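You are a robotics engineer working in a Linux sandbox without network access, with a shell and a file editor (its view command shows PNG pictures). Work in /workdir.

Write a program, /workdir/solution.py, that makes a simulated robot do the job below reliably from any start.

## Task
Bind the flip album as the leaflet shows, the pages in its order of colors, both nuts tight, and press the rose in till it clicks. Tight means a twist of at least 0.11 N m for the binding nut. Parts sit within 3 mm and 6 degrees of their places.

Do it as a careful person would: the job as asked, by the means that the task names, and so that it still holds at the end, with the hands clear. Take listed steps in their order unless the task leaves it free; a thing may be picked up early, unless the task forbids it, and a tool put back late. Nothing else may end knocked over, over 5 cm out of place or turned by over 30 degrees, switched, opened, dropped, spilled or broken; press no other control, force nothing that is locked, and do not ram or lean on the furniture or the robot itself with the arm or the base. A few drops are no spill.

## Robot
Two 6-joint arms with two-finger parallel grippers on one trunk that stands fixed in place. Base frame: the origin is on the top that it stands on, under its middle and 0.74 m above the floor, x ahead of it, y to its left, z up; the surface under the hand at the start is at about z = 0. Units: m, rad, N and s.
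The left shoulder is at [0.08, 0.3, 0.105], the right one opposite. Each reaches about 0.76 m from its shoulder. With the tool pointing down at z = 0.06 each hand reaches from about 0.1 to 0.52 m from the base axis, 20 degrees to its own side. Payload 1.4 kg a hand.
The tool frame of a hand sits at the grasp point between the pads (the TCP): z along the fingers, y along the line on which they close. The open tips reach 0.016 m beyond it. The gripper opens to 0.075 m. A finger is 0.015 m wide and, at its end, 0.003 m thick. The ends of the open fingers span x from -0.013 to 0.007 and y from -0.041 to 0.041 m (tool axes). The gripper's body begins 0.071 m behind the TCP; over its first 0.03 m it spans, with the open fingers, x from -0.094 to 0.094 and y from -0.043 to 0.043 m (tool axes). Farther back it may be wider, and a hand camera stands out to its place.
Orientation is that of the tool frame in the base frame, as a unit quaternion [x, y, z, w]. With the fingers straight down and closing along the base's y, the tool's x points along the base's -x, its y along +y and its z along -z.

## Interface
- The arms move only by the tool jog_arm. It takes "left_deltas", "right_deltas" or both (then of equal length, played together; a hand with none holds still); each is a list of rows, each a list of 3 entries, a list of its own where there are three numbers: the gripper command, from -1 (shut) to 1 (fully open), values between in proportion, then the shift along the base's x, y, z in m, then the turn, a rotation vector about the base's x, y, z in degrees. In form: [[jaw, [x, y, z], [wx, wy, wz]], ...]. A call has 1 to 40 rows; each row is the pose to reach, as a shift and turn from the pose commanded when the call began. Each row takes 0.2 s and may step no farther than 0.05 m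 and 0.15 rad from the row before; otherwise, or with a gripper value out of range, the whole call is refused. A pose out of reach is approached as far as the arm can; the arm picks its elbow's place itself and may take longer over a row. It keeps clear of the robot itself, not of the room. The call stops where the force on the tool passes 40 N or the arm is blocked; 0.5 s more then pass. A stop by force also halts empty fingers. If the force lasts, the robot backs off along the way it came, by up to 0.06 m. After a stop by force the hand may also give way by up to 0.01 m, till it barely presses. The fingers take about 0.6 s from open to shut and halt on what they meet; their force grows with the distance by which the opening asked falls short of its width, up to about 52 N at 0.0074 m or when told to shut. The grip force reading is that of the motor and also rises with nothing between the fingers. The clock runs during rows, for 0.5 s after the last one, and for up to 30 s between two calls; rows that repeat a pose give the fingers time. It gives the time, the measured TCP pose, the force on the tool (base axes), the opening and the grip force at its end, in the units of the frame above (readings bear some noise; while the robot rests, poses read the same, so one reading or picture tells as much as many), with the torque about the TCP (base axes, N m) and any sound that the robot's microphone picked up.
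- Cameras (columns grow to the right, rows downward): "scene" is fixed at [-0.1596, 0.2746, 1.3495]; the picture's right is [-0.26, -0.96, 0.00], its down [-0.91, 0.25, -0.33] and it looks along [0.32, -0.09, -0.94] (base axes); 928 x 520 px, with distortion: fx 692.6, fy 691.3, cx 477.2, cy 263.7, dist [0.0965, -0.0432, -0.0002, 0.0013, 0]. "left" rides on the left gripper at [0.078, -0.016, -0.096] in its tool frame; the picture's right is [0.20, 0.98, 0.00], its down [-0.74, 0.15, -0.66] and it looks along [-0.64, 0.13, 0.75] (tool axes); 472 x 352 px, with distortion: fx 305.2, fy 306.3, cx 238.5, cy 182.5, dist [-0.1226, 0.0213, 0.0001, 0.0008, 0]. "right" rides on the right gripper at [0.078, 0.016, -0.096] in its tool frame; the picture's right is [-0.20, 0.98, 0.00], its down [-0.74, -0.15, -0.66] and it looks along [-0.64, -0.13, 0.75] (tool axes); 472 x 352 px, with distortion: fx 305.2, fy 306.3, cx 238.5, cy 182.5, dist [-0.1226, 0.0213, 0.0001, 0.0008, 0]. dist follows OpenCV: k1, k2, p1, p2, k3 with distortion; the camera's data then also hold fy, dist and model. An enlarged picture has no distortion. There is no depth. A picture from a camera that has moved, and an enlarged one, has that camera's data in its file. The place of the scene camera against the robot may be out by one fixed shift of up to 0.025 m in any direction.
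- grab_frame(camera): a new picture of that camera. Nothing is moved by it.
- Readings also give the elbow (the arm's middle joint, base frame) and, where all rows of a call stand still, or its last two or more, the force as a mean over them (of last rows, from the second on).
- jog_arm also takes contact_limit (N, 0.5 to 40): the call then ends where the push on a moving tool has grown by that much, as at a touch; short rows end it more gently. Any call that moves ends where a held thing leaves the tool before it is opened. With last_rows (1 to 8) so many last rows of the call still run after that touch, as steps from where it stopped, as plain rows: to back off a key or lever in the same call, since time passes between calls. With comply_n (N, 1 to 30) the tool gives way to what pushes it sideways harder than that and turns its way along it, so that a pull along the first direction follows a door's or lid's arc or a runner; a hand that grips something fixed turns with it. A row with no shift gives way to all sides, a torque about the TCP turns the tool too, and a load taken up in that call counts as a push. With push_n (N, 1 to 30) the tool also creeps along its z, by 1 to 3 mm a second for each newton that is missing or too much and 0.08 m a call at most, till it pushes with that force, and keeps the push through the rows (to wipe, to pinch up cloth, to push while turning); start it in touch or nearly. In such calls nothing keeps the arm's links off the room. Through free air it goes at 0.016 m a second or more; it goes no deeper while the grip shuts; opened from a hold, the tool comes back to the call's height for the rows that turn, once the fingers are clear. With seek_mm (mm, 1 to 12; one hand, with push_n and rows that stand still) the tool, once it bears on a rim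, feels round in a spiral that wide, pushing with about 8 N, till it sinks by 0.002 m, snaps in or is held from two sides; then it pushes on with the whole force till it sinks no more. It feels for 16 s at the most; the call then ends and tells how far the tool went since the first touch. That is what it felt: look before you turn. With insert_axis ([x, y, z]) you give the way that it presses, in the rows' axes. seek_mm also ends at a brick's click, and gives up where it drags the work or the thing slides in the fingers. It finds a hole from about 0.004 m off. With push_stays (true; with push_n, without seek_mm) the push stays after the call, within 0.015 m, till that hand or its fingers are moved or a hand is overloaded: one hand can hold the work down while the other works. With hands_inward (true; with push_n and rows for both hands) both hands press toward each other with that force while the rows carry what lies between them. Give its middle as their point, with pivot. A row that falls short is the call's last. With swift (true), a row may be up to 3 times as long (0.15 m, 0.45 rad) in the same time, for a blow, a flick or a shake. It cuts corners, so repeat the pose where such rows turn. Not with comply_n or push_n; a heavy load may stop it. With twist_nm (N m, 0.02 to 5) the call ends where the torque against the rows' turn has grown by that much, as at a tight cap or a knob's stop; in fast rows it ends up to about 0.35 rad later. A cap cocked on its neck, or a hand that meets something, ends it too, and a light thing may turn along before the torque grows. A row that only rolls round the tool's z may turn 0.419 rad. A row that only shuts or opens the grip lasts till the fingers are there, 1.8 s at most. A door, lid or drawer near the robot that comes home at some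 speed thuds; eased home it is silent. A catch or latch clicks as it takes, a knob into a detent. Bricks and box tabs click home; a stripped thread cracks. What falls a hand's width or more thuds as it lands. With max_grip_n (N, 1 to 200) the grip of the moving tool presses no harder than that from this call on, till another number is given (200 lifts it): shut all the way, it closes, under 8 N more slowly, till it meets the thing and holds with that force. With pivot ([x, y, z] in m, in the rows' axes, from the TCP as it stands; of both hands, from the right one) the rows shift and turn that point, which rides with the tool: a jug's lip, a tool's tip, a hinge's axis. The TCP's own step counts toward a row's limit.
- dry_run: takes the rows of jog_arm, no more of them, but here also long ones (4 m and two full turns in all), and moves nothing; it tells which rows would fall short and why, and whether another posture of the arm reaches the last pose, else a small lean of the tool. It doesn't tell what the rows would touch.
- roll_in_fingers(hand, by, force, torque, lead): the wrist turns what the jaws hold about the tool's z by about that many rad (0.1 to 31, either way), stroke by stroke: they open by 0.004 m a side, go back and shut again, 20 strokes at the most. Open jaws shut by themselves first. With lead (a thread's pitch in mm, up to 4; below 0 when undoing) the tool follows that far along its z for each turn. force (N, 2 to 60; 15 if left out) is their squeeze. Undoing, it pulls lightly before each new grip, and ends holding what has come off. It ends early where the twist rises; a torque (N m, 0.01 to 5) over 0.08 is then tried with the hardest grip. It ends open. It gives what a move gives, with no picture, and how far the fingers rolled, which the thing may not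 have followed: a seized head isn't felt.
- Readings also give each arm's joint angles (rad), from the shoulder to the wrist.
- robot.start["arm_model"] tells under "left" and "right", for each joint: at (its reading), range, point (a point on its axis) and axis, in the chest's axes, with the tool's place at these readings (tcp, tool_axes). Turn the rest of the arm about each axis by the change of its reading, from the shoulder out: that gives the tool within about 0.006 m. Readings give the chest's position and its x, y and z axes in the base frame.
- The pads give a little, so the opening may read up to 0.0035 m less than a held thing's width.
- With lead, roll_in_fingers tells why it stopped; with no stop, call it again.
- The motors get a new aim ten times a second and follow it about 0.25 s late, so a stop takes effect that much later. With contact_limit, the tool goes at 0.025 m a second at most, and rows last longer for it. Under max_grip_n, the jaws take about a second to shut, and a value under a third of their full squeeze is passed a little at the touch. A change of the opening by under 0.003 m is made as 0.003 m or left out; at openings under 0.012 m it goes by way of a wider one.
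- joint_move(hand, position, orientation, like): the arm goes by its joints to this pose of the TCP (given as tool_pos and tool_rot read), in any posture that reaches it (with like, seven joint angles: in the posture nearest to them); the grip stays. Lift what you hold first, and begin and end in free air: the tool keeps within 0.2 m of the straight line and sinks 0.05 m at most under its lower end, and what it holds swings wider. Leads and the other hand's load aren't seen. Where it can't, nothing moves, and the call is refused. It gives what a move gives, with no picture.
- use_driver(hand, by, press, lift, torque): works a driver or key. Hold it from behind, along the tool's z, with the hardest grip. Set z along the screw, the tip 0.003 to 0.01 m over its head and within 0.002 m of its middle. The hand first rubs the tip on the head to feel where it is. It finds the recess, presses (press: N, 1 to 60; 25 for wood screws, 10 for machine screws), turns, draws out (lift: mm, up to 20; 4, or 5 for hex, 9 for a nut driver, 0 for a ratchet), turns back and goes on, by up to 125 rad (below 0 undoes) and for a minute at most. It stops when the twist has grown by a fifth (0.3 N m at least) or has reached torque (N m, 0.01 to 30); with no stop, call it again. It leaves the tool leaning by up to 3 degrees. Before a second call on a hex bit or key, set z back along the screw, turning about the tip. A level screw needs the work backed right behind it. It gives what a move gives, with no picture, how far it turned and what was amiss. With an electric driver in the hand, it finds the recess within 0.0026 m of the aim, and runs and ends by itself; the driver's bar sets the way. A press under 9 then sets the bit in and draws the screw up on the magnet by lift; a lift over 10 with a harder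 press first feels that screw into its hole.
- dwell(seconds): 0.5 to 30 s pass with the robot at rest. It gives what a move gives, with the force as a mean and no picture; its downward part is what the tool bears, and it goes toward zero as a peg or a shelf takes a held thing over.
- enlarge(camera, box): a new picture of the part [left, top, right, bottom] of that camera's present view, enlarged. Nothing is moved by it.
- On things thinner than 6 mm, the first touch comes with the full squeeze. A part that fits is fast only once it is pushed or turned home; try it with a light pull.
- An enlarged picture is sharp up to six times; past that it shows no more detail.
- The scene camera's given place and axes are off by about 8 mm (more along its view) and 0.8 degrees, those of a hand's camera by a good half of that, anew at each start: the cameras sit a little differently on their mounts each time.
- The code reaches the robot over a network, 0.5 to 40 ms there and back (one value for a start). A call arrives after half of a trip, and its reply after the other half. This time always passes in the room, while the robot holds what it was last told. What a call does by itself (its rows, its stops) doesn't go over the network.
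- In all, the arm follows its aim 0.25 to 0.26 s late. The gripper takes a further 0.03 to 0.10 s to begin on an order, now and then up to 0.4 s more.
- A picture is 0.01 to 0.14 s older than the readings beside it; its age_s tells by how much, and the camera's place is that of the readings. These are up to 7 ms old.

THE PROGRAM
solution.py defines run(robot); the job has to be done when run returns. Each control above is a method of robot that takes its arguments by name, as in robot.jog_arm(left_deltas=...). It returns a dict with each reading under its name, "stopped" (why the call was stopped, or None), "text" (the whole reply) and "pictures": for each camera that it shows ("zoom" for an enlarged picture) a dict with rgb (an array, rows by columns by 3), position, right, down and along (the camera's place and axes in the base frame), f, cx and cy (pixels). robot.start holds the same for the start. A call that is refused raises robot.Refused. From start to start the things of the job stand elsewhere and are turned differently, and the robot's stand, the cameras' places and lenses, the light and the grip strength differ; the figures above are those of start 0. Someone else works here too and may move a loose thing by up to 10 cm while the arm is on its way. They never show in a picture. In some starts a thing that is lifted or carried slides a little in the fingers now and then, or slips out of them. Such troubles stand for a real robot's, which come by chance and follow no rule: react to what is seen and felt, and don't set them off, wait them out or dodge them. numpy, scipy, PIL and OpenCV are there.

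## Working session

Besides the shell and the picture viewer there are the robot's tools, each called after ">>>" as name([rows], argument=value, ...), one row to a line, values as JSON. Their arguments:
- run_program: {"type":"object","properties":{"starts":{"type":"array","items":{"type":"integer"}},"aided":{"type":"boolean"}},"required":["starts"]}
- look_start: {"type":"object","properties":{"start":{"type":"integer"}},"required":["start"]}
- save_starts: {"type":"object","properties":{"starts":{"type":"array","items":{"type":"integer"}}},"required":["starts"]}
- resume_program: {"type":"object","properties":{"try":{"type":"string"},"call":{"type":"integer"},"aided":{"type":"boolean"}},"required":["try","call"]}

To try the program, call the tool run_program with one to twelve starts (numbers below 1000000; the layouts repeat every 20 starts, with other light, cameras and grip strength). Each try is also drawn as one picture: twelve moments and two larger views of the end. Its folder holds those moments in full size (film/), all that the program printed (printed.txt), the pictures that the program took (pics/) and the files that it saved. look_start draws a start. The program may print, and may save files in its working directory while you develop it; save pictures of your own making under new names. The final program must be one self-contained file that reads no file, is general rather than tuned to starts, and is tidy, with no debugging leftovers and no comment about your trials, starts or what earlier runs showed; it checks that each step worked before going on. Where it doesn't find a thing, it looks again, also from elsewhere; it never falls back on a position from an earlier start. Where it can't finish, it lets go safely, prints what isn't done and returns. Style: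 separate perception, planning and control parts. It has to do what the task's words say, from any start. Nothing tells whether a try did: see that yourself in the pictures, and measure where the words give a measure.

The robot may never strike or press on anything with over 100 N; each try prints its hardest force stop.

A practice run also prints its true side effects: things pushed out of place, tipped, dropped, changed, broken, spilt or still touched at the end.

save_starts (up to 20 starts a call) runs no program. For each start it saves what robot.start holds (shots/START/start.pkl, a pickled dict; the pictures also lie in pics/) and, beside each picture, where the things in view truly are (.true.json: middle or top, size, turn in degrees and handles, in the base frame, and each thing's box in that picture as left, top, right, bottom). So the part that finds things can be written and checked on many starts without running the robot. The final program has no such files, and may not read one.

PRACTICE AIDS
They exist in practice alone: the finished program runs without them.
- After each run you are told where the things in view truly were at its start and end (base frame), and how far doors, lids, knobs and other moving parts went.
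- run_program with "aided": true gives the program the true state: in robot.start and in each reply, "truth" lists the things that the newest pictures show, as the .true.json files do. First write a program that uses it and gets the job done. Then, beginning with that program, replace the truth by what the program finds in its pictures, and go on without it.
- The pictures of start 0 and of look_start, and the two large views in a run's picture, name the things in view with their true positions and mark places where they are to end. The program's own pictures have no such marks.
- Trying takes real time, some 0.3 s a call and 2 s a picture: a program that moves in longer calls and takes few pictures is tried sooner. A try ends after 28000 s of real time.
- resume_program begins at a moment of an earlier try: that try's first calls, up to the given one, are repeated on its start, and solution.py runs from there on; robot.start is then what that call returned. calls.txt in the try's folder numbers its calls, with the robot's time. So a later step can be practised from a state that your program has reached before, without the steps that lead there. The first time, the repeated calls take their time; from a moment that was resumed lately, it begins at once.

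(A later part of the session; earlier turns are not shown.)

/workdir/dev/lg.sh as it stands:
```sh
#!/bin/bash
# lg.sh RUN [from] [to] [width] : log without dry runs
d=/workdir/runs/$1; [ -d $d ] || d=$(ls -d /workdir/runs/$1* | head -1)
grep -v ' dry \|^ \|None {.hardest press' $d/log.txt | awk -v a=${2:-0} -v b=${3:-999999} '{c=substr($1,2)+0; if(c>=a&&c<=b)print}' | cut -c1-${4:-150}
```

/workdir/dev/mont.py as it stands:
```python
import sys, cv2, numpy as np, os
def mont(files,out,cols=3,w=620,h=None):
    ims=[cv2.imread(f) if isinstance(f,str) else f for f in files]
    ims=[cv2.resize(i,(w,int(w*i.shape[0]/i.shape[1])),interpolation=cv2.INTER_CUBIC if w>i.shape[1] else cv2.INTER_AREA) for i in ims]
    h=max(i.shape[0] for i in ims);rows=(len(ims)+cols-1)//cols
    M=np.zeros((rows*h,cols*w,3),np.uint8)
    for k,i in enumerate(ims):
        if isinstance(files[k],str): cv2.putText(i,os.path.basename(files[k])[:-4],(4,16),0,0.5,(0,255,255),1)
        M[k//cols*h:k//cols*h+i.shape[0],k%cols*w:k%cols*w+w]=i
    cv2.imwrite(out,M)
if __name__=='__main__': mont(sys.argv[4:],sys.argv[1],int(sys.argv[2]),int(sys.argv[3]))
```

```bash
cd /workdir; cat src/g_control.py src/b_parts.py
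```

```text
# ----------------------------------------------------------------------------------------------- control

class Arm:
    """Moves one arm by its calibrated model, makes up for the friction of its joints and takes its pictures."""

    LAG = np.array([5, 9, 12, 7, 8, 7]) * 1e-3
    GIVE = 0.9 * MM

    def __init__(self, robot, side):
        self.robot, self.side = robot, side
        self.chain, self.sounds = CalibratedChain(robot.start, side), []
        self.note(robot.start)
        self.given_mount = inverse(self.reading) @ View(robot.start["pictures"][side]).reported
        self.mount, self.gains = self.given_mount, np.ones(3, np.float32)
        self.aim, self.goal, self.sense, self.doubt = self.reading, self.joints, np.zeros(6), 0.9
        self.jaw, self.held, self.parked = FULL_OPENING, None, True
        self.views = weakref.WeakSet()

    def note(self, reply):
        self.reply = reply
        self.reading = pose(Rotation.from_quat(reply[self.side + "_tool_rot"]).as_matrix(), reply[self.side + "_tool_pos"])
        coarse = np.array(reply[self.side + "_joint angles"])[Chain.USED]
        self.joints = 0.3 * coarse + 0.7 * self.chain.plain.nearest(self.reading, coarse, spare=-0.2)[0]
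        self.opening = reply[self.side + "_opening"]
        self.sounds += [str(reply["heard"])] if reply.get("heard") else []
        self.force, self.torque = (np.array(reply[self.side + name]) for name in ("_wrist_force", "_wrist_torque"))

    @property
    def hand(self):
        return self.chain.hand(self.joints)

    def look(self):
        return self.adopt(View(self.robot.grab_frame(camera=self.side)["pictures"][self.side]))

    def look_closely(self, view, target, size):
        """An enlarged picture of what lies round a point that the present view shows."""
        whole = np.array([view.width, view.height])
        half = whole / 2 * np.clip(size * view.focal[1] / view.height / apply(inverse(view.camera), target)[2], 1 / 6, 0.7)
        low = np.clip(view.project(target) - half, 0, whole - 2 * half)
        box = [int(value) for value in (*low, *(low + 2 * half))]
        return self.adopt(View(self.robot.enlarge(camera=self.side, box=box)["pictures"]["zoom"]))

    def adopt(self, view):
        view.joints, view.opening = self.joints, self.opening
        self.views.add(view)
        self.update(view)
        return view

    def update(self, view):
        view.camera, view.image = self.chain.hand(view.joints) @ self.mount, view.rgb * self.gains
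        view.hide_fingers(self.mount)

    def commands(self, path, pace=1):
        """Poses that lead each joint by its lag, close enough together to be rows."""
        poses = [self.aim]
        for joints in path:
            step = joints - self.goal
            self.sense = np.where(np.abs(step) > 0.0012, np.sign(step), self.sense)
            self.goal = joints
            last, target = poses[-1], self.chain.plain.hand(joints + self.LAG * self.sense)
            gap = pose_vector(inverse(last) @ target)
            count = int(max(length(gap[:3]) / 0.048, length(gap[3:]) / 0.145) / pace) + 1
            poses += [between(last, target, (index + 1) / count) for index in range(count)]
        return poses[1:]

    def row(self, aim):
        return [2 * self.jaw / FULL_OPENING - 1, (aim[:3, 3] - self.aim[:3, 3]).tolist(),
                (turn_vector(aim[:3, :3] @ self.aim[:3, :3].T) / DEG).tolist()]

    def jog(self, rows, aim, **options):
        """Tells whether the rows, which end at the aim, ran without a stop."""
        self.note(self.robot.jog_arm(**{self.side + "_deltas": rows}, **options))
        self.aim, self.parked = aim, False
        arrived = not self.reply["stopped"] and "out of reach" not in self.reply["text"]
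        if not arrived:
            self.lose_aim()
        return arrived

    def follow(self, path, free=True, **options):
        """Runs through joint angles; tells whether it got to the end without a stop."""
        pace = 2 if options.get("swift") else 1
        poses = self.commands(path[::-pace][::-1] or [self.goal], pace)
        for first in range(0, len(poses), 40):
            part = poses[first:first + 40]
            if not self.jog([self.row(aim) for aim in part], part[-1], **options):
                return False
        if free:
            self.aim = between(self.aim, self.chain.plain.hand(self.joints + self.LAG * self.sense), self.doubt)
            self.doubt = max(0.3, 0.6 * self.doubt)
        return True

    def lose_aim(self):
        """The robot has set a new aim by itself; the next free moves will show where."""
        self.aim, self.goal, self.sense, self.doubt = self.reading, self.joints, np.zeros(6), 0.9

    def rebase(self):
        """Makes the next move start from where the hand is, not from where it was sent."""
        self.goal = self.joints
        self.aim = self.chain.plain.hand(self.joints + self.LAG * self.sense)

    def try_out(self, path):
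        rows = [self.row(self.chain.plain.hand(joints)) for joints in path[::-1][::len(path) // 40 + 1][::-1]]
        try:
            return self.robot.dry_run(**{self.side + "_deltas": rows})["text"]
        except self.robot.Refused:
            return ""

    def travel(self, joints, points, obstacles, height=SAFE_HEIGHT, **options):
        """Takes the best way that the robot's own body leaves free; tells whether it arrived."""
        for path in routes(self.chain, self.goal, joints, points, obstacles, height):
            if "would meet" not in self.try_out(path):
                return self.follow(path + [joints] * (4 if options else 1), **options)
        return False

    def holds(self, width):
        return abs(self.opening - width + 1.2 * MM) < 3 * MM

    def slide(self, hand, step=10 * MM, lever=0.1, **options):
        return self.follow(straight_line(self.chain, self.goal, hand, step, lever), **options)

    def ease_to(self, hand, run_up=9 * MM, stages=3):
        """Comes to a pose from above in stages, each joint moving one way only, and corrects the aim after each."""
        joints = self.chain.nearest(hand, self.goal, spare=0.015)[0]
        way = joints - self.chain.nearest(raised(hand, run_up), joints, spare=0.015)[0]
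        way = np.where(np.abs(way) > 0.003, np.sign(way), 1) * np.maximum(np.abs(way), 0.009)
        path = straight_line(self.chain, self.goal, self.chain.hand(joints - 1.4 * way), 15 * MM)
        for left in np.linspace(1, 0, stages + 1):
            self.doubt = max(self.doubt, 0.6)
            if not self.follow(path + [joints - left * way] * 2):
                return False
            path = []
        return True

    def settle(self, hand, tolerance=1.0 * MM, **approach):
        """Tells whether the hand came to a pose closely enough; its height counts half."""
        for _ in range(3):
            if not self.ease_to(hand, **approach):
                return False
            if gap_between(raised(self.hand, (hand[2, 3] - self.hand[2, 3]) / 2), hand) < tolerance:
                return True
        return gap_between(self.hand, hand) < 3 * tolerance

    def lower(self, distance, overtravel=3 * MM, step=3 * MM, **options):
        """Goes on straight down from where the hand is; it may come to rest on something."""
        self.rebase()
        goal = raised(self.hand, -distance)
        extra = 0.0
        while self.slide(raised(goal, -extra), step, free=False, **options):
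            missing = self.hand[2, 3] - goal[2, 3]
            if missing < 0.4 * MM or extra >= overtravel:
                return True
            extra = min(extra + missing + 0.3 * MM, overtravel)
        return False

    def touch_down(self):
        """Goes down till the hand or its load meets something."""
        self.lower(self.hand[2, 3] - TIP, overtravel=0, step=5 * MM, contact_limit=6)

    def roll(self, axis, angle, sink=0.0, **options):
        """Turns clockwise about the vertical through a point of the hand, then stands still for a steady reading."""
        self.rebase()
        path = roll_about(self.chain, self.joints, axis, angle, sink)
        return self.follow(path + path[-1:] * 2, free=False, **options)

    def press(self, force, seconds, **options):
        """Pushes along the fingers. The robot moves its aim for that, and leaves it there."""
        return self.jog([self.row(self.aim)] * round(seconds / 0.2), self.aim, push_n=force, **options)

    def stop_pressing(self):
        """Takes the aim back along the force on the hand till that is gone."""
        for _ in range(4):
            if length(self.force) > 2.5:
                aim = shifted(self.aim, self.force * self.GIVE)
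                self.jog([self.row(aim)] * 2, aim)
        self.lose_aim()

    def set_jaw(self, opening, force=None):
        """Moves the fingers, with the joints' lead taken back so that the hand stays where it is."""
        self.goal, self.sense = self.joints, np.zeros(6)
        aim = self.commands([self.goal])[-1]
        rows = [self.row(aim)]
        self.jaw = float(np.clip(opening, 0, FULL_OPENING))
        self.jog(rows + [self.row(aim)] * 3, aim, **({} if force is None else {"max_grip_n": force}))


# ------------------------------------------------------------------------------------------- part models
# A board's frame lies in the middle of its underside: x along it, y toward its spine, z up.

MAT_TOP = 6 * MM
REST_TOP = 15 * MM
HALF_LENGTH = 65 * MM
HOLE_X = 45 * MM
HOLE_Y = 20 * MM
POST_TOP = 53 * MM
ROSE_HOLE = np.array([40, -10, 0]) * MM
PAGE_ORDER = ("pink", "yellow", "green", "blue", "purple")
LAYERS = [name for page in PAGE_ORDER for name in ("spacer", page)] + ["front"]
TAB_Y = {"pink": 16, "yellow": 7.25, "green": -1.5, "blue": -10.25, "purple": -19}


class Edges:
    """Groups of points on the edges of a board, each with the direction in which the board's own colour lies."""

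    def __init__(self, groups):
        rows = np.vstack(groups)
        self.points = rows[:, :3] * MM
        self.inward = np.c_[rows[:, 3:5], np.zeros(len(rows))]
        self.wall = rows[:, 5] * MM
        self.on_print = rows[:, 6] > 0
        self.group = np.concatenate([np.full(len(group), index) for index, group in enumerate(groups)])
        self.weight = np.sqrt(15 / np.bincount(self.group))[self.group] * np.where(self.on_print, 0.6, 1.0)

    @staticmethod
    def line(a, b, z, inward, wall=0.0, on_print=False):
        a, b = np.array(a, float), np.array(b, float)
        count = max(6, int(length(b - a) / 2.5))
        along = (np.arange(count)[:, None] + 0.5) / count
        return np.c_[a + (b - a) * along, np.tile([z, *inward, wall, on_print], (count, 1))]

    @staticmethod
    def box(x0, x1, y0, y1, z, corner, colour_inside=True, **more):
        s = 1 if colour_inside else -1
        return [Edges.line((x0 + corner, y0), (x1 - corner, y0), z, (0, s), **more),
                Edges.line((x0 + corner, y1), (x1 - corner, y1), z, (0, -s), **more),
                Edges.line((x0, y0 + corner), (x0, y1 - corner), z, (s, 0), **more),
                Edges.line((x1, y0 + corner), (x1, y1 - corner), z, (-s, 0), **more)]

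    @staticmethod
    def hole(x, y, radius, z):
        angle = np.arange(14) * 2 * np.pi / 14
        out = np.c_[np.cos(angle), np.sin(angle)]
        return [np.c_[out * radius + (x, y), np.full(14, z), out, np.zeros((14, 2))]]


def patch(xs, ys, z):
    return np.array([(x, y, z) for x in xs for y in ys], float).reshape(-1, 3) * MM


class Board:
    """A flat part: cover, page or spacer. Sizes are given in mm.

    Besides its edges it has points that show its colour and, on a cover, points that lie on light paper.
    """

    def __init__(self, name, colour, half_width, thickness, panel=0.0):
        self.name, self.colour, self.lined = name, colour, name == "back"
        self.half_width, self.thickness, self.height = half_width * MM, thickness * MM, (thickness + panel) * MM
        self.width = 2 * self.half_width
        self.hole_y = 0.0 if name == "spacer" else HOLE_Y
        top = thickness + panel + 0.5
        groups = Edges.box(-65, 65, -half_width, half_width, thickness, 1.5 if name == "spacer" else 5, wall=thickness)
        self.coloured, self.light = patch(range(-30, 31, 10), [self.hole_y / MM], thickness), patch([], [], 0)
        if name != "back":
            groups += Edges.hole(-45, self.hole_y / MM, 2.9, thickness) + Edges.hole(45, self.hole_y / MM, 2.9, thickness)
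        if name in TAB_Y:
            groups[3] = groups[3][np.abs(groups[3][:, 1] - TAB_Y[name]) > 7.5]
            groups += Edges.box(-54.3, 54.3, -21.95, 6.3, top, 2, on_print=True)
            groups += Edges.box(-56, 56, -23.8, 8.05, top, 2, False, wall=panel, on_print=True)
            self.coloured = np.vstack([self.coloured, patch((-20, -17, 17, 20), (-17, -14, -2, 1), top)])
        elif name == "back":
            groups += Edges.box(-56, 56, -23.8, 8.05, top, 2, False, wall=panel, on_print=True)
            self.light = patch((-52, -20, -17, 17, 20, 52), (-18, 2), top)
        elif name == "front":
            groups += Edges.hole(40, -10, 3.2, thickness)
            groups += Edges.box(-57.1, 19.1, -20.05, 2.15, top, 3, False, on_print=True)
            self.coloured = np.vstack([self.coloured, patch((25, 57), (-18, -8, 2), thickness)])
            self.light = patch(range(-50, 15, 9), (-18, 0), top)
        self.edges = Edges(groups)
        self.bounds = np.array([(-65, -half_width, 0), (73 if name in TAB_Y else 65, half_width, thickness + panel)]) * MM
        low, high = self.bounds
        self.points = np.array([(x, y, z) for x in np.linspace(low[0], high[0], 7) for y in (low[1], 0, high[1]) for z in (0, high[2])])

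    def corners(self, margin=0.0):
        x, y = HALF_LENGTH + margin, self.half_width + margin
        return np.array([(sx * x, sy * y, z) for z in (0, self.thickness) for sx in (-1, 1) for sy in (-1, 1)])

    def obscured(self, sights):
        """Which edge points border on a strip of the board that its raised panel hides along their lines of sight."""
        points, panel = self.edges.points[:, :2], self.height - self.thickness
        slant = sights[:, :2] / np.maximum(sights[:, 2:], 1e-6) * (panel + 0.5 * MM)
        behind_panel = (np.abs(points + slant + (0, 7.9 * MM)) < (57.5 * MM, 17.4 * MM)).all(1)
        beyond_board = (np.abs(points - slant) + 1.5 * MM > (HALF_LENGTH, self.half_width)).any(1)
        return (panel > 0) & (self.edges.wall > 0) & np.where(self.edges.on_print, beyond_board, behind_panel)

    def holes(self):
        return np.array([(x, self.hole_y, 0) for x in (-HOLE_X, HOLE_X)])


BOARDS = {board.name: board for board in (
    Board("back", "red", 28, 4, 4), Board("front", "red", 28, 4), Board("spacer", "wood", 8, 4),
    Board("purple", "purple", 28, 3), Board("pink", "red", 28, 3, 4),
    *(Board(name, name, 28, 3, 4) for name in ("yellow", "green", "blue")))}


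class Piece:
    """A convex turned solid: its profile as (radius, z) from below, its colour and how true its outline is."""

    def __init__(self, profile, colour, roughness=0.0):
        self.profile, self.colour, self.roughness = np.array(profile, float) * MM, colour, roughness * MM


class Turned:
    """A round part. Its frame lies on its axis at its waist; the finger tips reach a depth beyond that."""

    def __init__(self, name, pieces, width, depth, tilts, main_colours):
        self.name, self.pieces, self.main_colours = name, pieces, main_colours
        self.width, self.depth = width * MM, depth * MM
        self.tilts = np.array(tilts) * DEG
        self.points = np.vstack([turned_points(piece.profile) for piece in pieces])
        self.bounds = np.array([self.points.min(0), self.points.max(0)])
        self.foot, self.top = self.bounds[:, 2]
        self.attitudes = [turn(EZ * heading * DEG) @ turn(EY * tilt * DEG)
                          for tilt in tilts for heading in (range(0, 360, 30) if tilt % 180 else [0])]

    def standing(self, rotation, floor):
        """The height of its frame when it rests on a floor."""
        return floor - (self.points @ rotation[2]).min()

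    def unrest(self, place):
        """The angle between a pose and the nearest one in which it rests on a level floor."""
        return float(np.abs(self.tilts - tilt_of(place)).min())


def ring(count):
    angle = np.arange(count) * 2 * np.pi / count
    return np.c_[np.cos(angle), np.sin(angle)]


def turned_points(profile, count=16):
    return np.array([(*(radius * out), z) for radius, z in profile for out in (ring(count) if radius else [np.zeros(2)])])


POST_THREAD = Piece([(2.5, 43.5), (2.5, 51.5), (1.35, 53), (0, 53)], "brass")
NUT = Turned("nut", [Piece([(0, -13.1), (3.25, -13.05), (0, -13)], "hole"),
                     Piece([(0, -13), (8, -13), (8, -7), (0, -7)], "brass"),
                     Piece([(0, -7), (8, -7), (11.2, -3.9), (11.2, 3.6), (10.1, 5), (0, 5)], "brass", 0.3),
                     Piece([(0, 5), (3.25, 5.05), (0, 5.1)], "hole")],
             22, 6.5, (0, 70, 90, 180), {"brass": 1, "hole": 2})
ROSE = Turned("rose", [Piece([(0, -11), (2.2, -11), (3, -10.2), (3, -7), (0, -7)], "wood"),
                       Piece([(0, -7), (8.7, -7), (10.25, -5.6), (10.25, -5.3), (0, -5.3)], "leaf"),
                       Piece([(0, -5.3), (9, -5.3), (11.4, 4.1), (6, 8), (0, 8)], "paper", 0.9)],
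              22, 3.0, (0, 27, 67, 90, 180), {"leaf": 3, "paper": 1})
```

```bash
cd /workdir; cat dev/show.py; ls runs/048_start120 runs/048_start120/pics runs/048_start120/film; python3 dev/show.py runs/048_start120 600 408 421; cp v/a.png v/a120.png; python3 dev/show.py runs/051_start127 600 327 331 349 364 382; cp v/a.png v/a127.png
```

```text
import sys,pickle,glob,cv2,os,numpy as np
sys.path.insert(0,'/workdir/dev')
from mont import mont
run=sys.argv[1];L=pickle.load(open(run+'/record.pkl','rb'));R={r['call']:r for r in L};ims=[];W=int(sys.argv[2])
files=sorted([f for f in glob.glob(run+'/pics/*_left.png')+glob.glob(run+'/pics/*_right.png')+glob.glob(run+'/pics/*_zoom.png')],key=lambda f:int(os.path.basename(f).split('_')[0]))[-len(L):]
F_={r['call']:f for r,f in zip(L,files)}
for c in map(int,sys.argv[3:]):
    k=max(x for x in R if x<=c);r=R[k];f=F_[k]
    im=cv2.resize((255*(cv2.imread(f)/255.)**.8).astype(np.uint8),None,fx=2,fy=2,interpolation=cv2.INTER_CUBIC)
    for F in r['fits']:
        for p,g,e in zip(F['px'],F['good'],F['expected']):
            if e: cv2.circle(im,tuple(((p+.5)*2-.5).round().astype(int)),2 if W<700 else 1,(0,255,0) if g else (0,0,255),-1)
    cv2.putText(im,str(k),(4,30),0,1,(0,255,255),2);ims.append(im)
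mont(ims,'/workdir/v/a.png',min(len(ims),max(1,1420//W)),W)
runs/048_start120:
calls.txt
film
film.png
jogs.pkl
log.txt
pics
printed.txt
record.pkl
solution.py

runs/048_start120/film:
00_0s.png
01_20s.png
02_51s.png
03_100s.png
04_141s.png
05_168s.png
06_210s.png
07_250s.png
08_310s.png
09_366s.png
10_453s.png
11_524s.png

runs/048_start120/pics:
433_left.json
433_left.png
437_left.json
437_left.png
441_left.json
441_left.png
445_left.json
445_left.png
459_left.json
459_left.png
```

```bash
cd /workdir; dev/lg.sh 049_start122 | cut -c1-200 | head -90; cat src/k_stack.py src/j_place.py
```

```text
c198 sight back 0.4823 250 (-1.3 -15.2 -1.1 | -0.1 -0.7 -3.1) 4.939 0.714
c198 layer pink 0.3349 93 [0.8 0.7 -6.4 0.7 0.9 -3.4] 2.125
c198 layer pink 0.2902 89 [1.7 -0.1 -5.4 -0.5 -0.4 14.4] 13.56
c198 layer pink 0.1641 61 [1.7 -1.3 3.8 1.7 -0.2 3.8] 16.21
c198 layer pink 0.1609 59 [1.3 -1.9 6.7 1.1 0.3 -0] 13.03
c202 sight back 0.4543 203 (1.0 -12.3 -4.4 | 2.0 -4.0 -5.4) 1.559 4.465
c202 layer pink 0.3511 108 [1.3 2.3 -5.9 1.2 1.5 -3.2] 3.319
c202 layer pink 0.2995 101 [3.4 0.9 -3.7 3.3 -0.4 0.1] 6.517
c202 layer pink 0.2517 99 [1.8 -0.2 -1.4 1.8 -0.6 -0.2] 7.762
c202 layer pink 0.2518 85 [-0.5 -0.9 6.5 -0.9 -0.6 -1.4] 8.397
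c206 spotted pink [0.2271 0.1687 0.0135] [0.1 0 -126.3]
c209 sight pink 1 310 (-1.0 -1.5 0.4 | -0.1 -0.2 0.0) 13.81 0.1434
c214 grip pink 113 0.0556 7.7 (0.4 0.5 -4.3 | 0.4 0.3 0.1)
c215 held 0.8929 286 (-0.2 -0.1 -0.4 | 0.5 -0.2 -0.1)
c219 held 0.9158 293 (-0.1 -0.0 -0.2 | 0.2 0.2 -0.0)
c219 posts 0.375 3 0.875 (0.3 0.4 0.0 | -0.0 0.0 0.0)
c219 SETBACK pink 0.0556 [0.2138 0.2024 0.0631]
c224 held 0.9197 291 (0.1 -0.0 0.1 | -0.3 -0.1 0.1)
c234 sight back 0.4873 251 (-0.3 -15.6 -0.5 | -0.9 -0.8 -3.6) 5.492 1.251
c234 layer pink 0.2988 96 [2 1 -5.9 2 0.5 -2.6] 2.099
c234 layer pink 0.3087 93 [3.2 0.7 -5.2 1 -0.3 14.6] 12.93
c234 layer pink 0.2159 82 [1.1 -0.9 5 1 0.1 1.7] 15.57
c234 layer pink 0.1719 64 [1.6 -1.5 10 0.7 0.9 -2.3] 11.05
c238 sight back 0.467 199 (1.2 -13.7 -2.9 | 1.2 -4.4 -5.8) 3.135 4.534
c238 layer pink 0.3456 110 [1.3 1.4 -4.1 1.3 1.2 -3.1] 3.19
c238 layer pink 0.2497 91 [1.7 0 -2.1 1.6 -0.5 0] 7.977
c238 layer pink 0.2601 94 [1.2 -0.3 -0.4 1.2 -0.9 -0.2] 8.523
c238 layer pink 0.2485 85 [0.8 -0.3 4.2 0.6 -0.8 -1.5] 7.903
c242 spotted pink [0.2267 0.1686 0.0141] [0.2 -0.1 -126.5]
c245 sight pink 1 313 (-1.3 -1.6 -0.1 | -0.1 -0.3 0.4) 13.95 0.1806
c248 sight pink 0.9398 301 (0.7 1.1 -1.3 | 0.5 -0.2 -0.4) 13.75 0.5719
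c255 grip pink 113 0.0316 7.8 (0.6 1.7 -7.7 | -0.5 0.3 0.0)
c261 sight pink 0.9707 267 (3.3 12.7 -1.5 | 0.1 0.1 2.7) 13.55 0.1352
c264 sight pink 0.9857 298 (0.6 0.1 -1.0 | 0.0 -0.1 -0.3) 14.02 0.06845
c269 grip pink 3 0.0552 10 (-0.3 -1.8 -4.2 | 0.2 0.1 -0.0)
c270 held 0.9004 285 (-0.8 -0.1 -0.6 | -0.1 -0.2 -0.1)
c274 held 0.8969 288 (-0.0 0.0 0.1 | 0.3 0.1 0.0)
c274 posts 0 0 0.5 (0.0 -0.0 0.0 | -0.0 -0.0 -0.0)
c274 SETBACK pink 0.0552 [0.2151 0.2022 0.0638]
c279 held 0.9002 286 (-0.0 -0.0 0.1 | -0.2 1.4 -0.0)
c289 sight back 0.5645 275 (14.1 -4.5 0.6 | 0.3 -3.1 -0.7) 6.562 3.095
c289 layer pink 0.2714 92 [5.2 -0.6 -11.1 4.9 -3.6 -5] 12.47
c289 layer pink 0.4572 173 [0.5 -2.4 9.1 -0.4 -2.2 21.6] 8.318
c289 layer pink 0.386 172 [-0.8 -2.2 10 -0.8 -3.5 11.4] 1.642
c289 layer pink 0.464 199 [1.7 -1.7 15.7 0.6 -5 1.8] 9.37
c293 sight back 0.5062 227 (15.4 -4.0 -0.6 | 0.7 0.8 -0.1) 5.375 1.048
c293 layer pink 0.4586 177 [3.4 2 -8.7 3.3 0.6 -7.6] 3.97
c293 layer pink 0.2261 78 [1.9 0.8 0.5 1 0.3 12.6] 8.164
c293 layer pink 0.237 90 [1 -0.6 2.3 0.4 -0.5 13.2] 6.973
c293 layer pink 0.1988 59 [0.5 0 8.6 0.3 0.3 2] 5.247
c297 spotted pink [0.2343 0.1593 0.0147] [-0.6 -0.4 -124]
c300 sight pink 0.9697 299 (-0.5 -0.3 -0.8 | 0.2 0.3 0.1) 13.88 0.4226
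c303 sight pink 0.8933 294 (0.0 0.0 -0.7 | 0.0 -0.3 0.4) 14.34 0.3064
c308 grip pink 11 0.0528 10.3 (-1.8 4.3 -7.4 | -1.4 0.2 0.2)
c309 held 0.2611 63 (0.2 0.1 -0.5 | 0.1 -1.3 0.0)
c309 held 0.9536 229 (0.3 -2.0 1.3 | 6.4 0.2 -4.6)
c313 held 0.9538 235 (1.3 0.1 -0.1 | 0.3 -0.9 2.0)
c313 posts 0.5778 10 0.525 (2.1 2.3 0.1 | -0.0 0.0 0.3)
c313 SETBACK pink 0.052 [0.2074 0.2012 0.0638]
c318 held 0.9517 230 (-0.2 0.0 0.2 | 0.0 0.0 0.0)
c329 sight back 0.5438 271 (13.4 -6.2 0.6 | -0.5 -2.9 -3.5) 6.629 2.944
c329 layer pink 0.2702 77 [2.2 1.2 0.9 2 -3 4.8] 12.68
c329 layer pink 0.3123 103 [-2.5 -1.7 15.3 -3.1 -2.5 25.7] 9.543
c329 layer pink 0.2065 81 [-3.4 -1.8 16 -3.4 -1 15.1] 5.948
c329 layer pink 0.3297 114 [-2.8 -2.3 17.8 -3.2 0.4 9.4] 6.505
c333 sight back 0.4798 204 (5.9 -4.9 0.3 | -0.5 -5.3 -6.9) 6.287 5.357
c333 layer pink 0.3999 165 [3.9 2.4 -5.9 3.7 0.9 -12.2] 6.361
c333 layer pink 0.3085 70 [4.1 0.6 -7.2 2.5 1 9.8] 12.05
c333 layer pink 0.2585 93 [3 -0.5 2.4 3 -1.1 4.8] 5.569
c333 layer pink 0.2443 83 [0.4 -0.5 2.4 0.4 -0.1 3.1] 4.155
c337 spotted pink [0.2326 0.1593 0.0146] [-0.3 -0.4 -127.1]
c340 sight pink 0.9341 342 (-0.8 -0.7 -0.4 | 0.1 0.3 0.3) 14.23 0.2152
c343 sight pink 0.9034 316 (0.8 0.6 -0.5 | 0.4 -0.2 0.3) 14.47 0.4414
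c348 grip pink 59 0.0564 10.4 (-1.9 0.5 0.1 | -0.4 0.0 0.1)
c349 held 0.3641 90 (3.7 -0.1 -1.1 | 2.2 -0.8 -1.3)
c349 held 0.9045 268 (3.7 -2.8 -0.1 | 1.1 0.3 -4.8)
c353 held 0.8335 261 (0.1 -0.1 0.0 | -0.8 0.0 -0.1)
c353 posts 0 0 0.03333 (-0.0 -0.0 -0.0 | 0.0 -0.0 0.0)
c353 SETBACK pink 0.0564 [0.2073 0.2031 0.072]
c358 held 0.8505 263 (-0.0 0.0 -0.2 | -0.0 0.3 0.1)
c369 sight back 0.3346 119 (3.9 -6.3 -5.2 | -0.8 0.0 -0.8) 0.8485 0.763
c369 layer pink 0.2086 75 [0.5 -1.7 3 0.5 -2.3 2.3] 5.03
c369 layer pink 0.2807 99 [4.6 -2.2 -4.7 3 -2.2 12.3] 11.23
c369 layer pink 0.238 78 [1.9 -1.9 -1.7 1.6 -2.5 6.3] 5.205
c369 layer pink 0.2269 72 [0.8 -2.2 11.2 0.7 -2.4 6.6] 5.099
c373 sight back 0.3846 178 (-1.3 -5.7 1.6 | 0.3 1.3 -7.5) 7.552 1.326
c373 layer pink 0.3935 114 [2.3 1.7 -9.3 2.3 1.1 -8.4] 2.893
c373 layer pink 0.2485 62 [4 -0.3 -6.5 1.8 0.5 13.3] 13.62
c373 layer pink 0.1808 47 [0.6 0.1 4.8 0.4 0.2 9.5] 3.754
c373 layer pink 0.1362 35 [0.7 -0.8 13.8 0 -0.7 2.2] 7.823
ON_POSTS_PRIOR = pose_information(0.7 * MM, 0.7 * MM, 5 * MM, 2 * DEG, 5 * DEG, 0.5 * DEG)


class Stacking(Step):
    """Threads the boards onto the album's posts."""

    def seat_for(self, thing, grip):
        """How a board held with a grip is to lie in the album's frame, or None where the arm cannot do that."""
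        album, seat = self.album, self.album.seat(thing.model, 0)
        for way in [seat, seat @ flat_pose(0, 0, 0, np.pi)] if thing.name == "spacer" else [seat]:
            hand = raised(album.place @ way, album.top) @ grip.hand
            if self.handler.reaches(self.arm, hand, grip.opening, album, thing, lift=POST_TOP + 14 * MM - album.top):
                return way
        return None

    def thread(self, thing, grip):
        """Brings a held board onto the posts and lets it go just above its place."""
        arm, album, board, seat = self.arm, self.album, thing.model, self.seat_for(thing, grip)

        def over(z, y=0.0):
            return album.place @ shifted(seat, (0, y, z))

        def hole_heights():
            return apply(inverse(over(POST_TOP)) @ arm.hand @ arm.held, board.holes())[:, 2]

        def offs():
            return (apply(inverse(over(POST_TOP)) @ arm.hand @ arm.held, board.holes()) - board.holes()).ravel() * 1e3

        self.handler.carry(arm, thing, over(POST_TOP + 12 * MM, -45 * MM) @ grip.hand, SAFE_HEIGHT)
        for _ in range(7):
            self.work.check_posts(thing)
            arm.settle(over(POST_TOP + 4 * MM) @ inverse(arm.held), 0.7 * MM, stages=1)
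            say("   hover", offs())
            arm.lower(hole_heights().max() + 7 * MM, overtravel=0)
            self.handler.check_held(arm, thing, strictly=False)
            say("   in", offs())
            if hole_heights().max() < -3.8 * MM:
                break
            say("MISSED", thing.name)
            arm.slide(raised(arm.hand, 20 * MM), step=5 * MM)
            arm.slide(over(POST_TOP + 12 * MM, -45 * MM) @ inverse(arm.held))
        else:
            raise Setback
        floor = album.position[2] + album.top + (4.5 if board.name == "spacer" else 0.5) * MM
        arm.lower(lowest(arm.hand, hand_points(board.width)) - floor, overtravel=0, step=4 * MM)
        say("   down", offs() + np.tile([0, 0, POST_TOP - album.top], 2) * 1e3)
        arm.set_jaw(board.width + 10 * MM)
        thing.place, arm.held = over(album.top), None

    def height_over_seat(self, thing, view):
        """How far a board on the posts stands above its seat; None unless the picture shows it on them."""
        seat, holes = self.album.place @ self.album.seat(thing.model, self.album.top), thing.model.holes()
        for guess in (seat, *(seat @ pose(turn(EY * lean * DEG), EZ * 10 * MM) for lean in (-6, 0, 6))):
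            fit = thing.fit(view, inverse(view.camera) @ guess, (8, 5, 3, 2), information=ON_POSTS_PRIOR)
            offsets = apply(inverse(seat) @ fit.world, holes) - holes
            say("layer", thing.name, fit.share, fit.count, offsets.ravel() * 1e3, tilt_of(fit.world) / DEG)
            if fit.share > 0.58 and np.abs(offsets[:, :2]).max() < 3.5 * MM and looks_right(view, thing.model, fit.seen):
                return np.abs(offsets[:, 2]).max()
        return None

    def is_stacked(self, thing):
        """Looks at the album; tells whether the board lies flat on it with the posts through its holes."""
        if not self.work.was_delivered(thing):
            return False
        doubts = 0
        while doubts < 4:
            stacked = self.album.with_layer(thing.model)
            height = self.height_over_seat(thing, self.work.view_with(stacked, from_afar=doubts == 2))
            if height is not None and height < 4 * MM:
                return True
            if height is not None:
                say("PRESS", thing.name)
                self.work.touch((-8 * MM, HOLE_Y, stacked.top))
            doubts += 1 if height else 2
        thing.lost = True
        return False

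    def stack(self, name):
        thing = max(self.world.named(name), key=lambda thing: thing.position[1])
        self.handler.bring(thing, lambda grip: self.seat_for(thing, grip) is not None,
                           lambda grip: self.thread(thing, grip), lambda: self.is_stacked(thing), self.work.set_up)
        self.album.layers = self.album.with_layer(thing.model).layers
        self.world.things.remove(thing)


# ----------------------------------------------------------------------------------------------- the job

POSTS_PRIOR = pose_information(1.5 * MM, 1.5 * MM, 0.4 * MM, 0.1 * DEG, 0.1 * DEG, 0.4 * DEG)


class Workplace:
    """Keeps the album at its site on the mat, where the left arm works on it."""

    def __init__(self, lookout):
        self.lookout, self.world, self.arm = lookout, lookout.world, lookout.arms[0]
        self.album = self.world.named("back")[0]
        self.site = album_site(self.world, self.arm.chain)
        self.handler = Handler(lookout, self.site[:3, 3])

    def is_in_the_way(self, thing):
        boards = Obstacles([box for other in self.world.things if isinstance(other, Flat) for box in other.boxes()])
        return (boards.clearance(apply(thing.place, thing.model.points)) < 1.5 * MM
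                or Obstacles(Album(self.site).boxes()).clearance(thing.position[None]) < 28 * MM)

    def clear_the_way(self):
        """Takes small parts off the boards and off the album's site."""
        for thing in self.world.things:
            for _ in range(3):
                if isinstance(thing, Round) and self.is_in_the_way(thing):
                    self.handler.rearrange(thing)

    def view_album(self):
        """A picture from just above the album, along its spine."""
        arm, album = self.arm, self.album
        hand = levelled(album.place) @ pose(hand_rotation(0), (-28 * MM, 0, album.height + 32 * MM))
        joints = arm.chain.solve(hand)
        self.lookout.make_room_for(arm)
        if arm.hand[2, 3] < hand[2, 3] - 2 * MM:
            arm.slide(raised(arm.hand, hand[2, 3] - arm.hand[2, 3]), lever=0.03)
        arm.jaw = FULL_OPENING
        if joints is not None and arm.travel(joints, hand_points(FULL_OPENING), self.world.obstacles(album), height=0.07):
            return arm.look()
        return self.lookout.look_at(arm, album.position) or arm.look()

    def find_album(self):
        for _ in range(3):
            view = self.view_album()
            if self.lookout.sight(self.arm, self.album, view):
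                return
            if not self.lookout.spot(self.arm, self.album, view):
                self.lookout.locate(self.album)

    def is_at_site(self):
        offset = pose_vector(inverse(self.site) @ self.album.place)
        return (length(offset[:2]) < 30 * MM and abs(offset[2]) < 3.5 * MM
                and length(offset[3:5]) < 4 * DEG and abs(offset[5]) < 20 * DEG)

    def set_up(self):
        """Brings the album to its site unless it lies there."""
        def suits(grip):
            return self.handler.reaches(self.arm, self.site @ grip.hand, grip.opening, self.album)

        def is_done():
            self.find_album()
            return self.is_at_site()

        if not self.is_at_site():
            self.handler.bring(self.album, suits, lambda grip: self.handler.put(self.arm, self.album, self.site, grip), is_done)

    def check_posts(self, thing):
        """Measures a held thing, and corrects the album's place from what shows of it beside that; gives the picture."""
        view = self.handler.check_held(self.arm, thing)
        fit = self.album.fit(view, inverse(view.camera) @ self.album.place, (5, 3, 2), self.hidden_by(thing, view),
                             information=POSTS_PRIOR)
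        say("posts", fit.share, fit.count, self.album.share_of_posts(fit), pose_vector(inverse(self.album.place) @ fit.world))
        if not ((fit.count > 15 and fit.share > 0.45) or (fit.count > 6 and self.album.share_of_posts(fit) > 0.55)):
            raise Setback
        self.album.place = fit.world
        return view

    def hidden_by(self, thing, view):
        """What the hand and the thing in it hide of a picture."""
        hidden = view.hidden.copy()
        view.hide(apply(inverse(self.arm.mount) @ self.arm.held, thing.model.points), 4, hidden)
        return hidden

    def was_delivered(self, thing):
        """Whether a thing left the hand over the album. If it was taken back instead, the album is looked for anew."""
        if length((thing.position - self.album.position)[:2]) < 70 * MM:
            return True
        if not thing.lost:
            self.find_album()
        return False

    def view_with(self, expected, from_afar=False):
        """Looks at the album as it should be now, and gives the picture."""
        view = (from_afar and self.lookout.look_at(self.arm, self.album.position, 0.24)) or self.view_album()
        if self.lookout.sight(self.arm, expected, view) or self.lookout.spot(self.arm, expected, view):
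            self.album.place = expected.place
        return view

    def touch(self, point):
        """Sets the tips of the shut fingers on a point of the album."""
        arm = self.arm
        hand = self.album.place @ tips_at(hand_rotation(0), *point)
        above = raised(hand, max(self.album.height - point[2], 0) + 8 * MM)
        arm.set_jaw(0)
        arm.slide(raised(above, 15 * MM), step=15 * MM)
        arm.settle(above, 1.0 * MM, stages=1)
        arm.lower(arm.hand[2, 3] - hand[2, 3], overtravel=3 * MM, step=4 * MM)


class Step:
    """A part of the job, done at the workplace."""

    def __init__(self, work):
        self.work, self.world, self.arm, self.album, self.handler = work, work.world, work.arm, work.album, work.handler
```

View /workdir/v/a120.png

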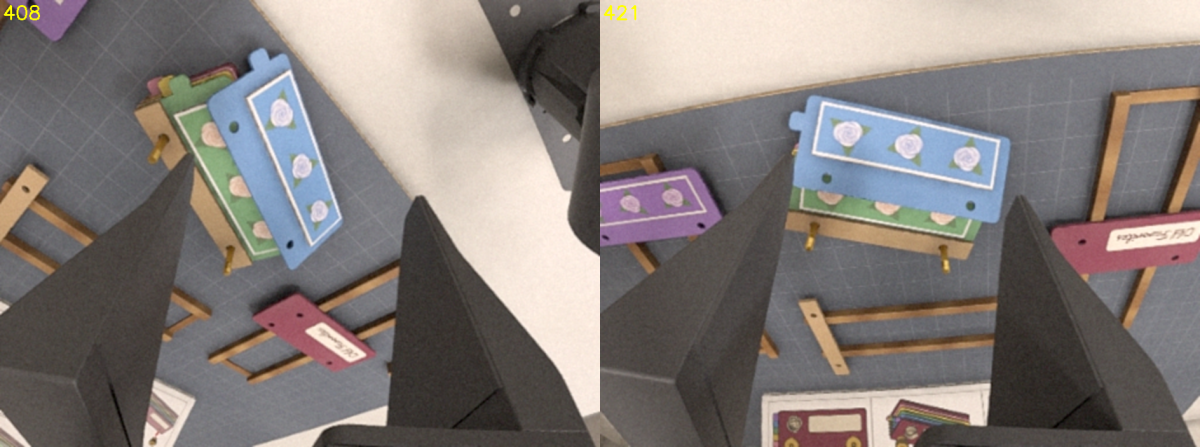

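View /workdir/v/a127.png

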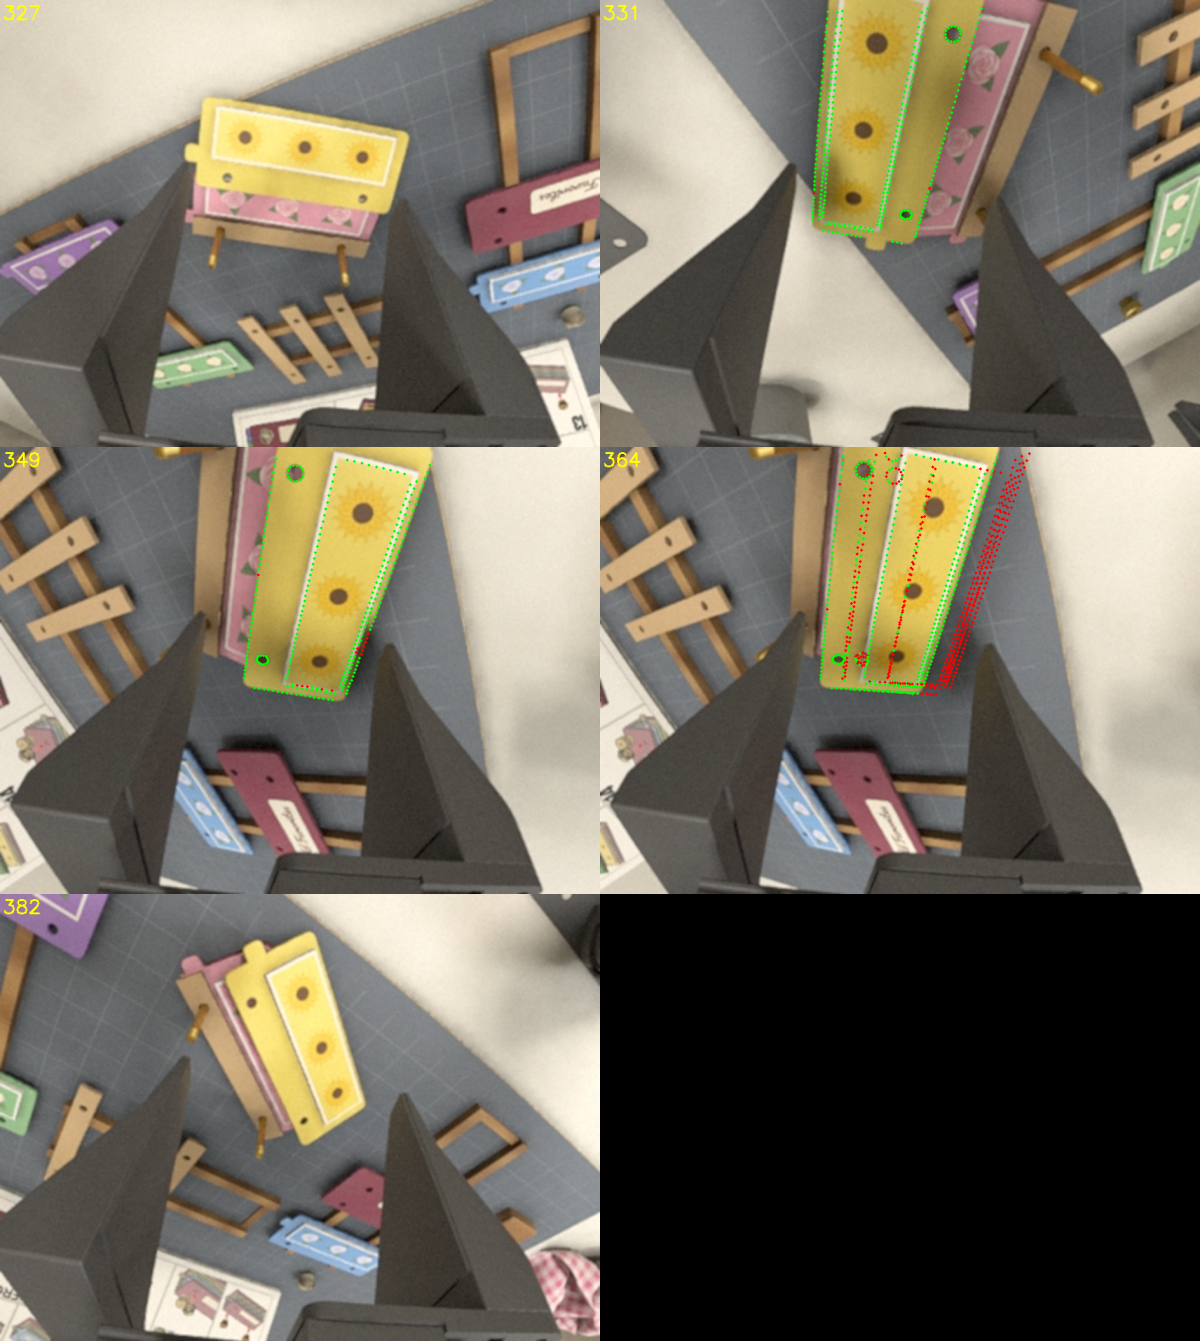

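```bash
cd /workdir; python3 dev/show.py runs/049_start122 470 206 219 242 274 297 313; dev/lg.sh 049_start122 | grep -v 'layer\|sight back' | cut -c1-120 | tail -32
```

```text
c463 held 0.9008 292 (0.7 -0.1 -0.1 | 0.3 -0.1 -0.1)
c467 held 0.9071 289 (-0.0 0.0 -0.1 | 0.1 0.2 -0.0)
c467 posts 0 0 0.5 (0.0 -0.0 0.0 | -0.0 0.0 0.0)
c467 SETBACK pink 0.0556 [0.2141 0.2023 0.0648]
c472 held 0.9285 296 (0.1 0.0 0.1 | -0.2 -0.2 0.0)
c491 spotted pink [0.2287 0.1626 0.0147] [0.1 -0.4 -131.5]
c494 sight pink 1 308 (-1.2 -0.5 -0.1 | -0.0 0.1 0.4) 14.56 0.315
c499 grip pink 113 0.0552 13.6 (0.3 -0.8 -4.4 | 0.5 0.2 -0.3)
c500 held 0.9087 287 (0.6 -0.1 -0.3 | 0.1 -0.1 -0.0)
c504 held 0.8916 284 (-0.0 -0.0 -0.0 | 0.2 0.2 0.0)
c504 posts 0 0 0.125 (0.0 -0.0 0.0 | -0.0 0.0 -0.0)
c504 SETBACK pink 0.0552 [0.2135 0.2023 0.0625]
c509 held 0.8869 285 (0.1 0.0 0.1 | -0.2 -0.2 0.0)
c527 spotted pink [0.2287 0.1619 0.015] [-0.1 -0.5 -131.8]
c530 sight pink 0.9949 312 (-1.5 -0.7 -0.4 | -0.2 0.1 0.5) 14.59 0.1193
c535 grip pink 113 0.0556 8 (-0.6 0.9 -4.7 | 0.2 0.2 -0.1)
c536 held 0.9263 292 (1.0 -0.1 -0.1 | 0.2 -0.2 -0.0)
c540 held 0.8748 282 (-0.0 0.0 -0.0 | 0.2 0.2 -0.0)
c540 posts 0.5 4 0.75 (2.3 1.5 0.0 | -0.0 0.0 0.0)
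c540 SETBACK pink 0.0556 [0.211 0.1976 0.0643]
c545 held 0.9092 289 (0.0 -0.0 0.1 | -0.3 -0.2 0.0)
c563 spotted pink [0.2283 0.1618 0.0149] [-0.1 -0.6 -131.2]
c566 sight pink 0.9907 312 (-1.2 -1.0 -0.6 | -0.2 0.2 0.5) 14.33 0.2053
c571 grip pink 113 0.0552 13 (0.4 0.6 -5.7 | 0.1 0.2 -0.2)
c572 held 0.9001 290 (0.4 -0.1 0.2 | 0.2 -0.2 -0.1)
c576 held 0.9157 291 (-0.1 0.0 -0.1 | 0.2 0.2 -0.0)
c576 posts 0 0 0.25 (0.0 -0.0 0.0 | 0.0 0.0 -0.0)
c576 SETBACK pink 0.0552 [0.2118 0.2034 0.0631]
c581 held 0.9225 294 (0.1 0.0 0.2 | -0.2 -0.2 0.0)
c600 Traceback (most recent call last):
sol.Unfinished: the pink does not get to its place
```

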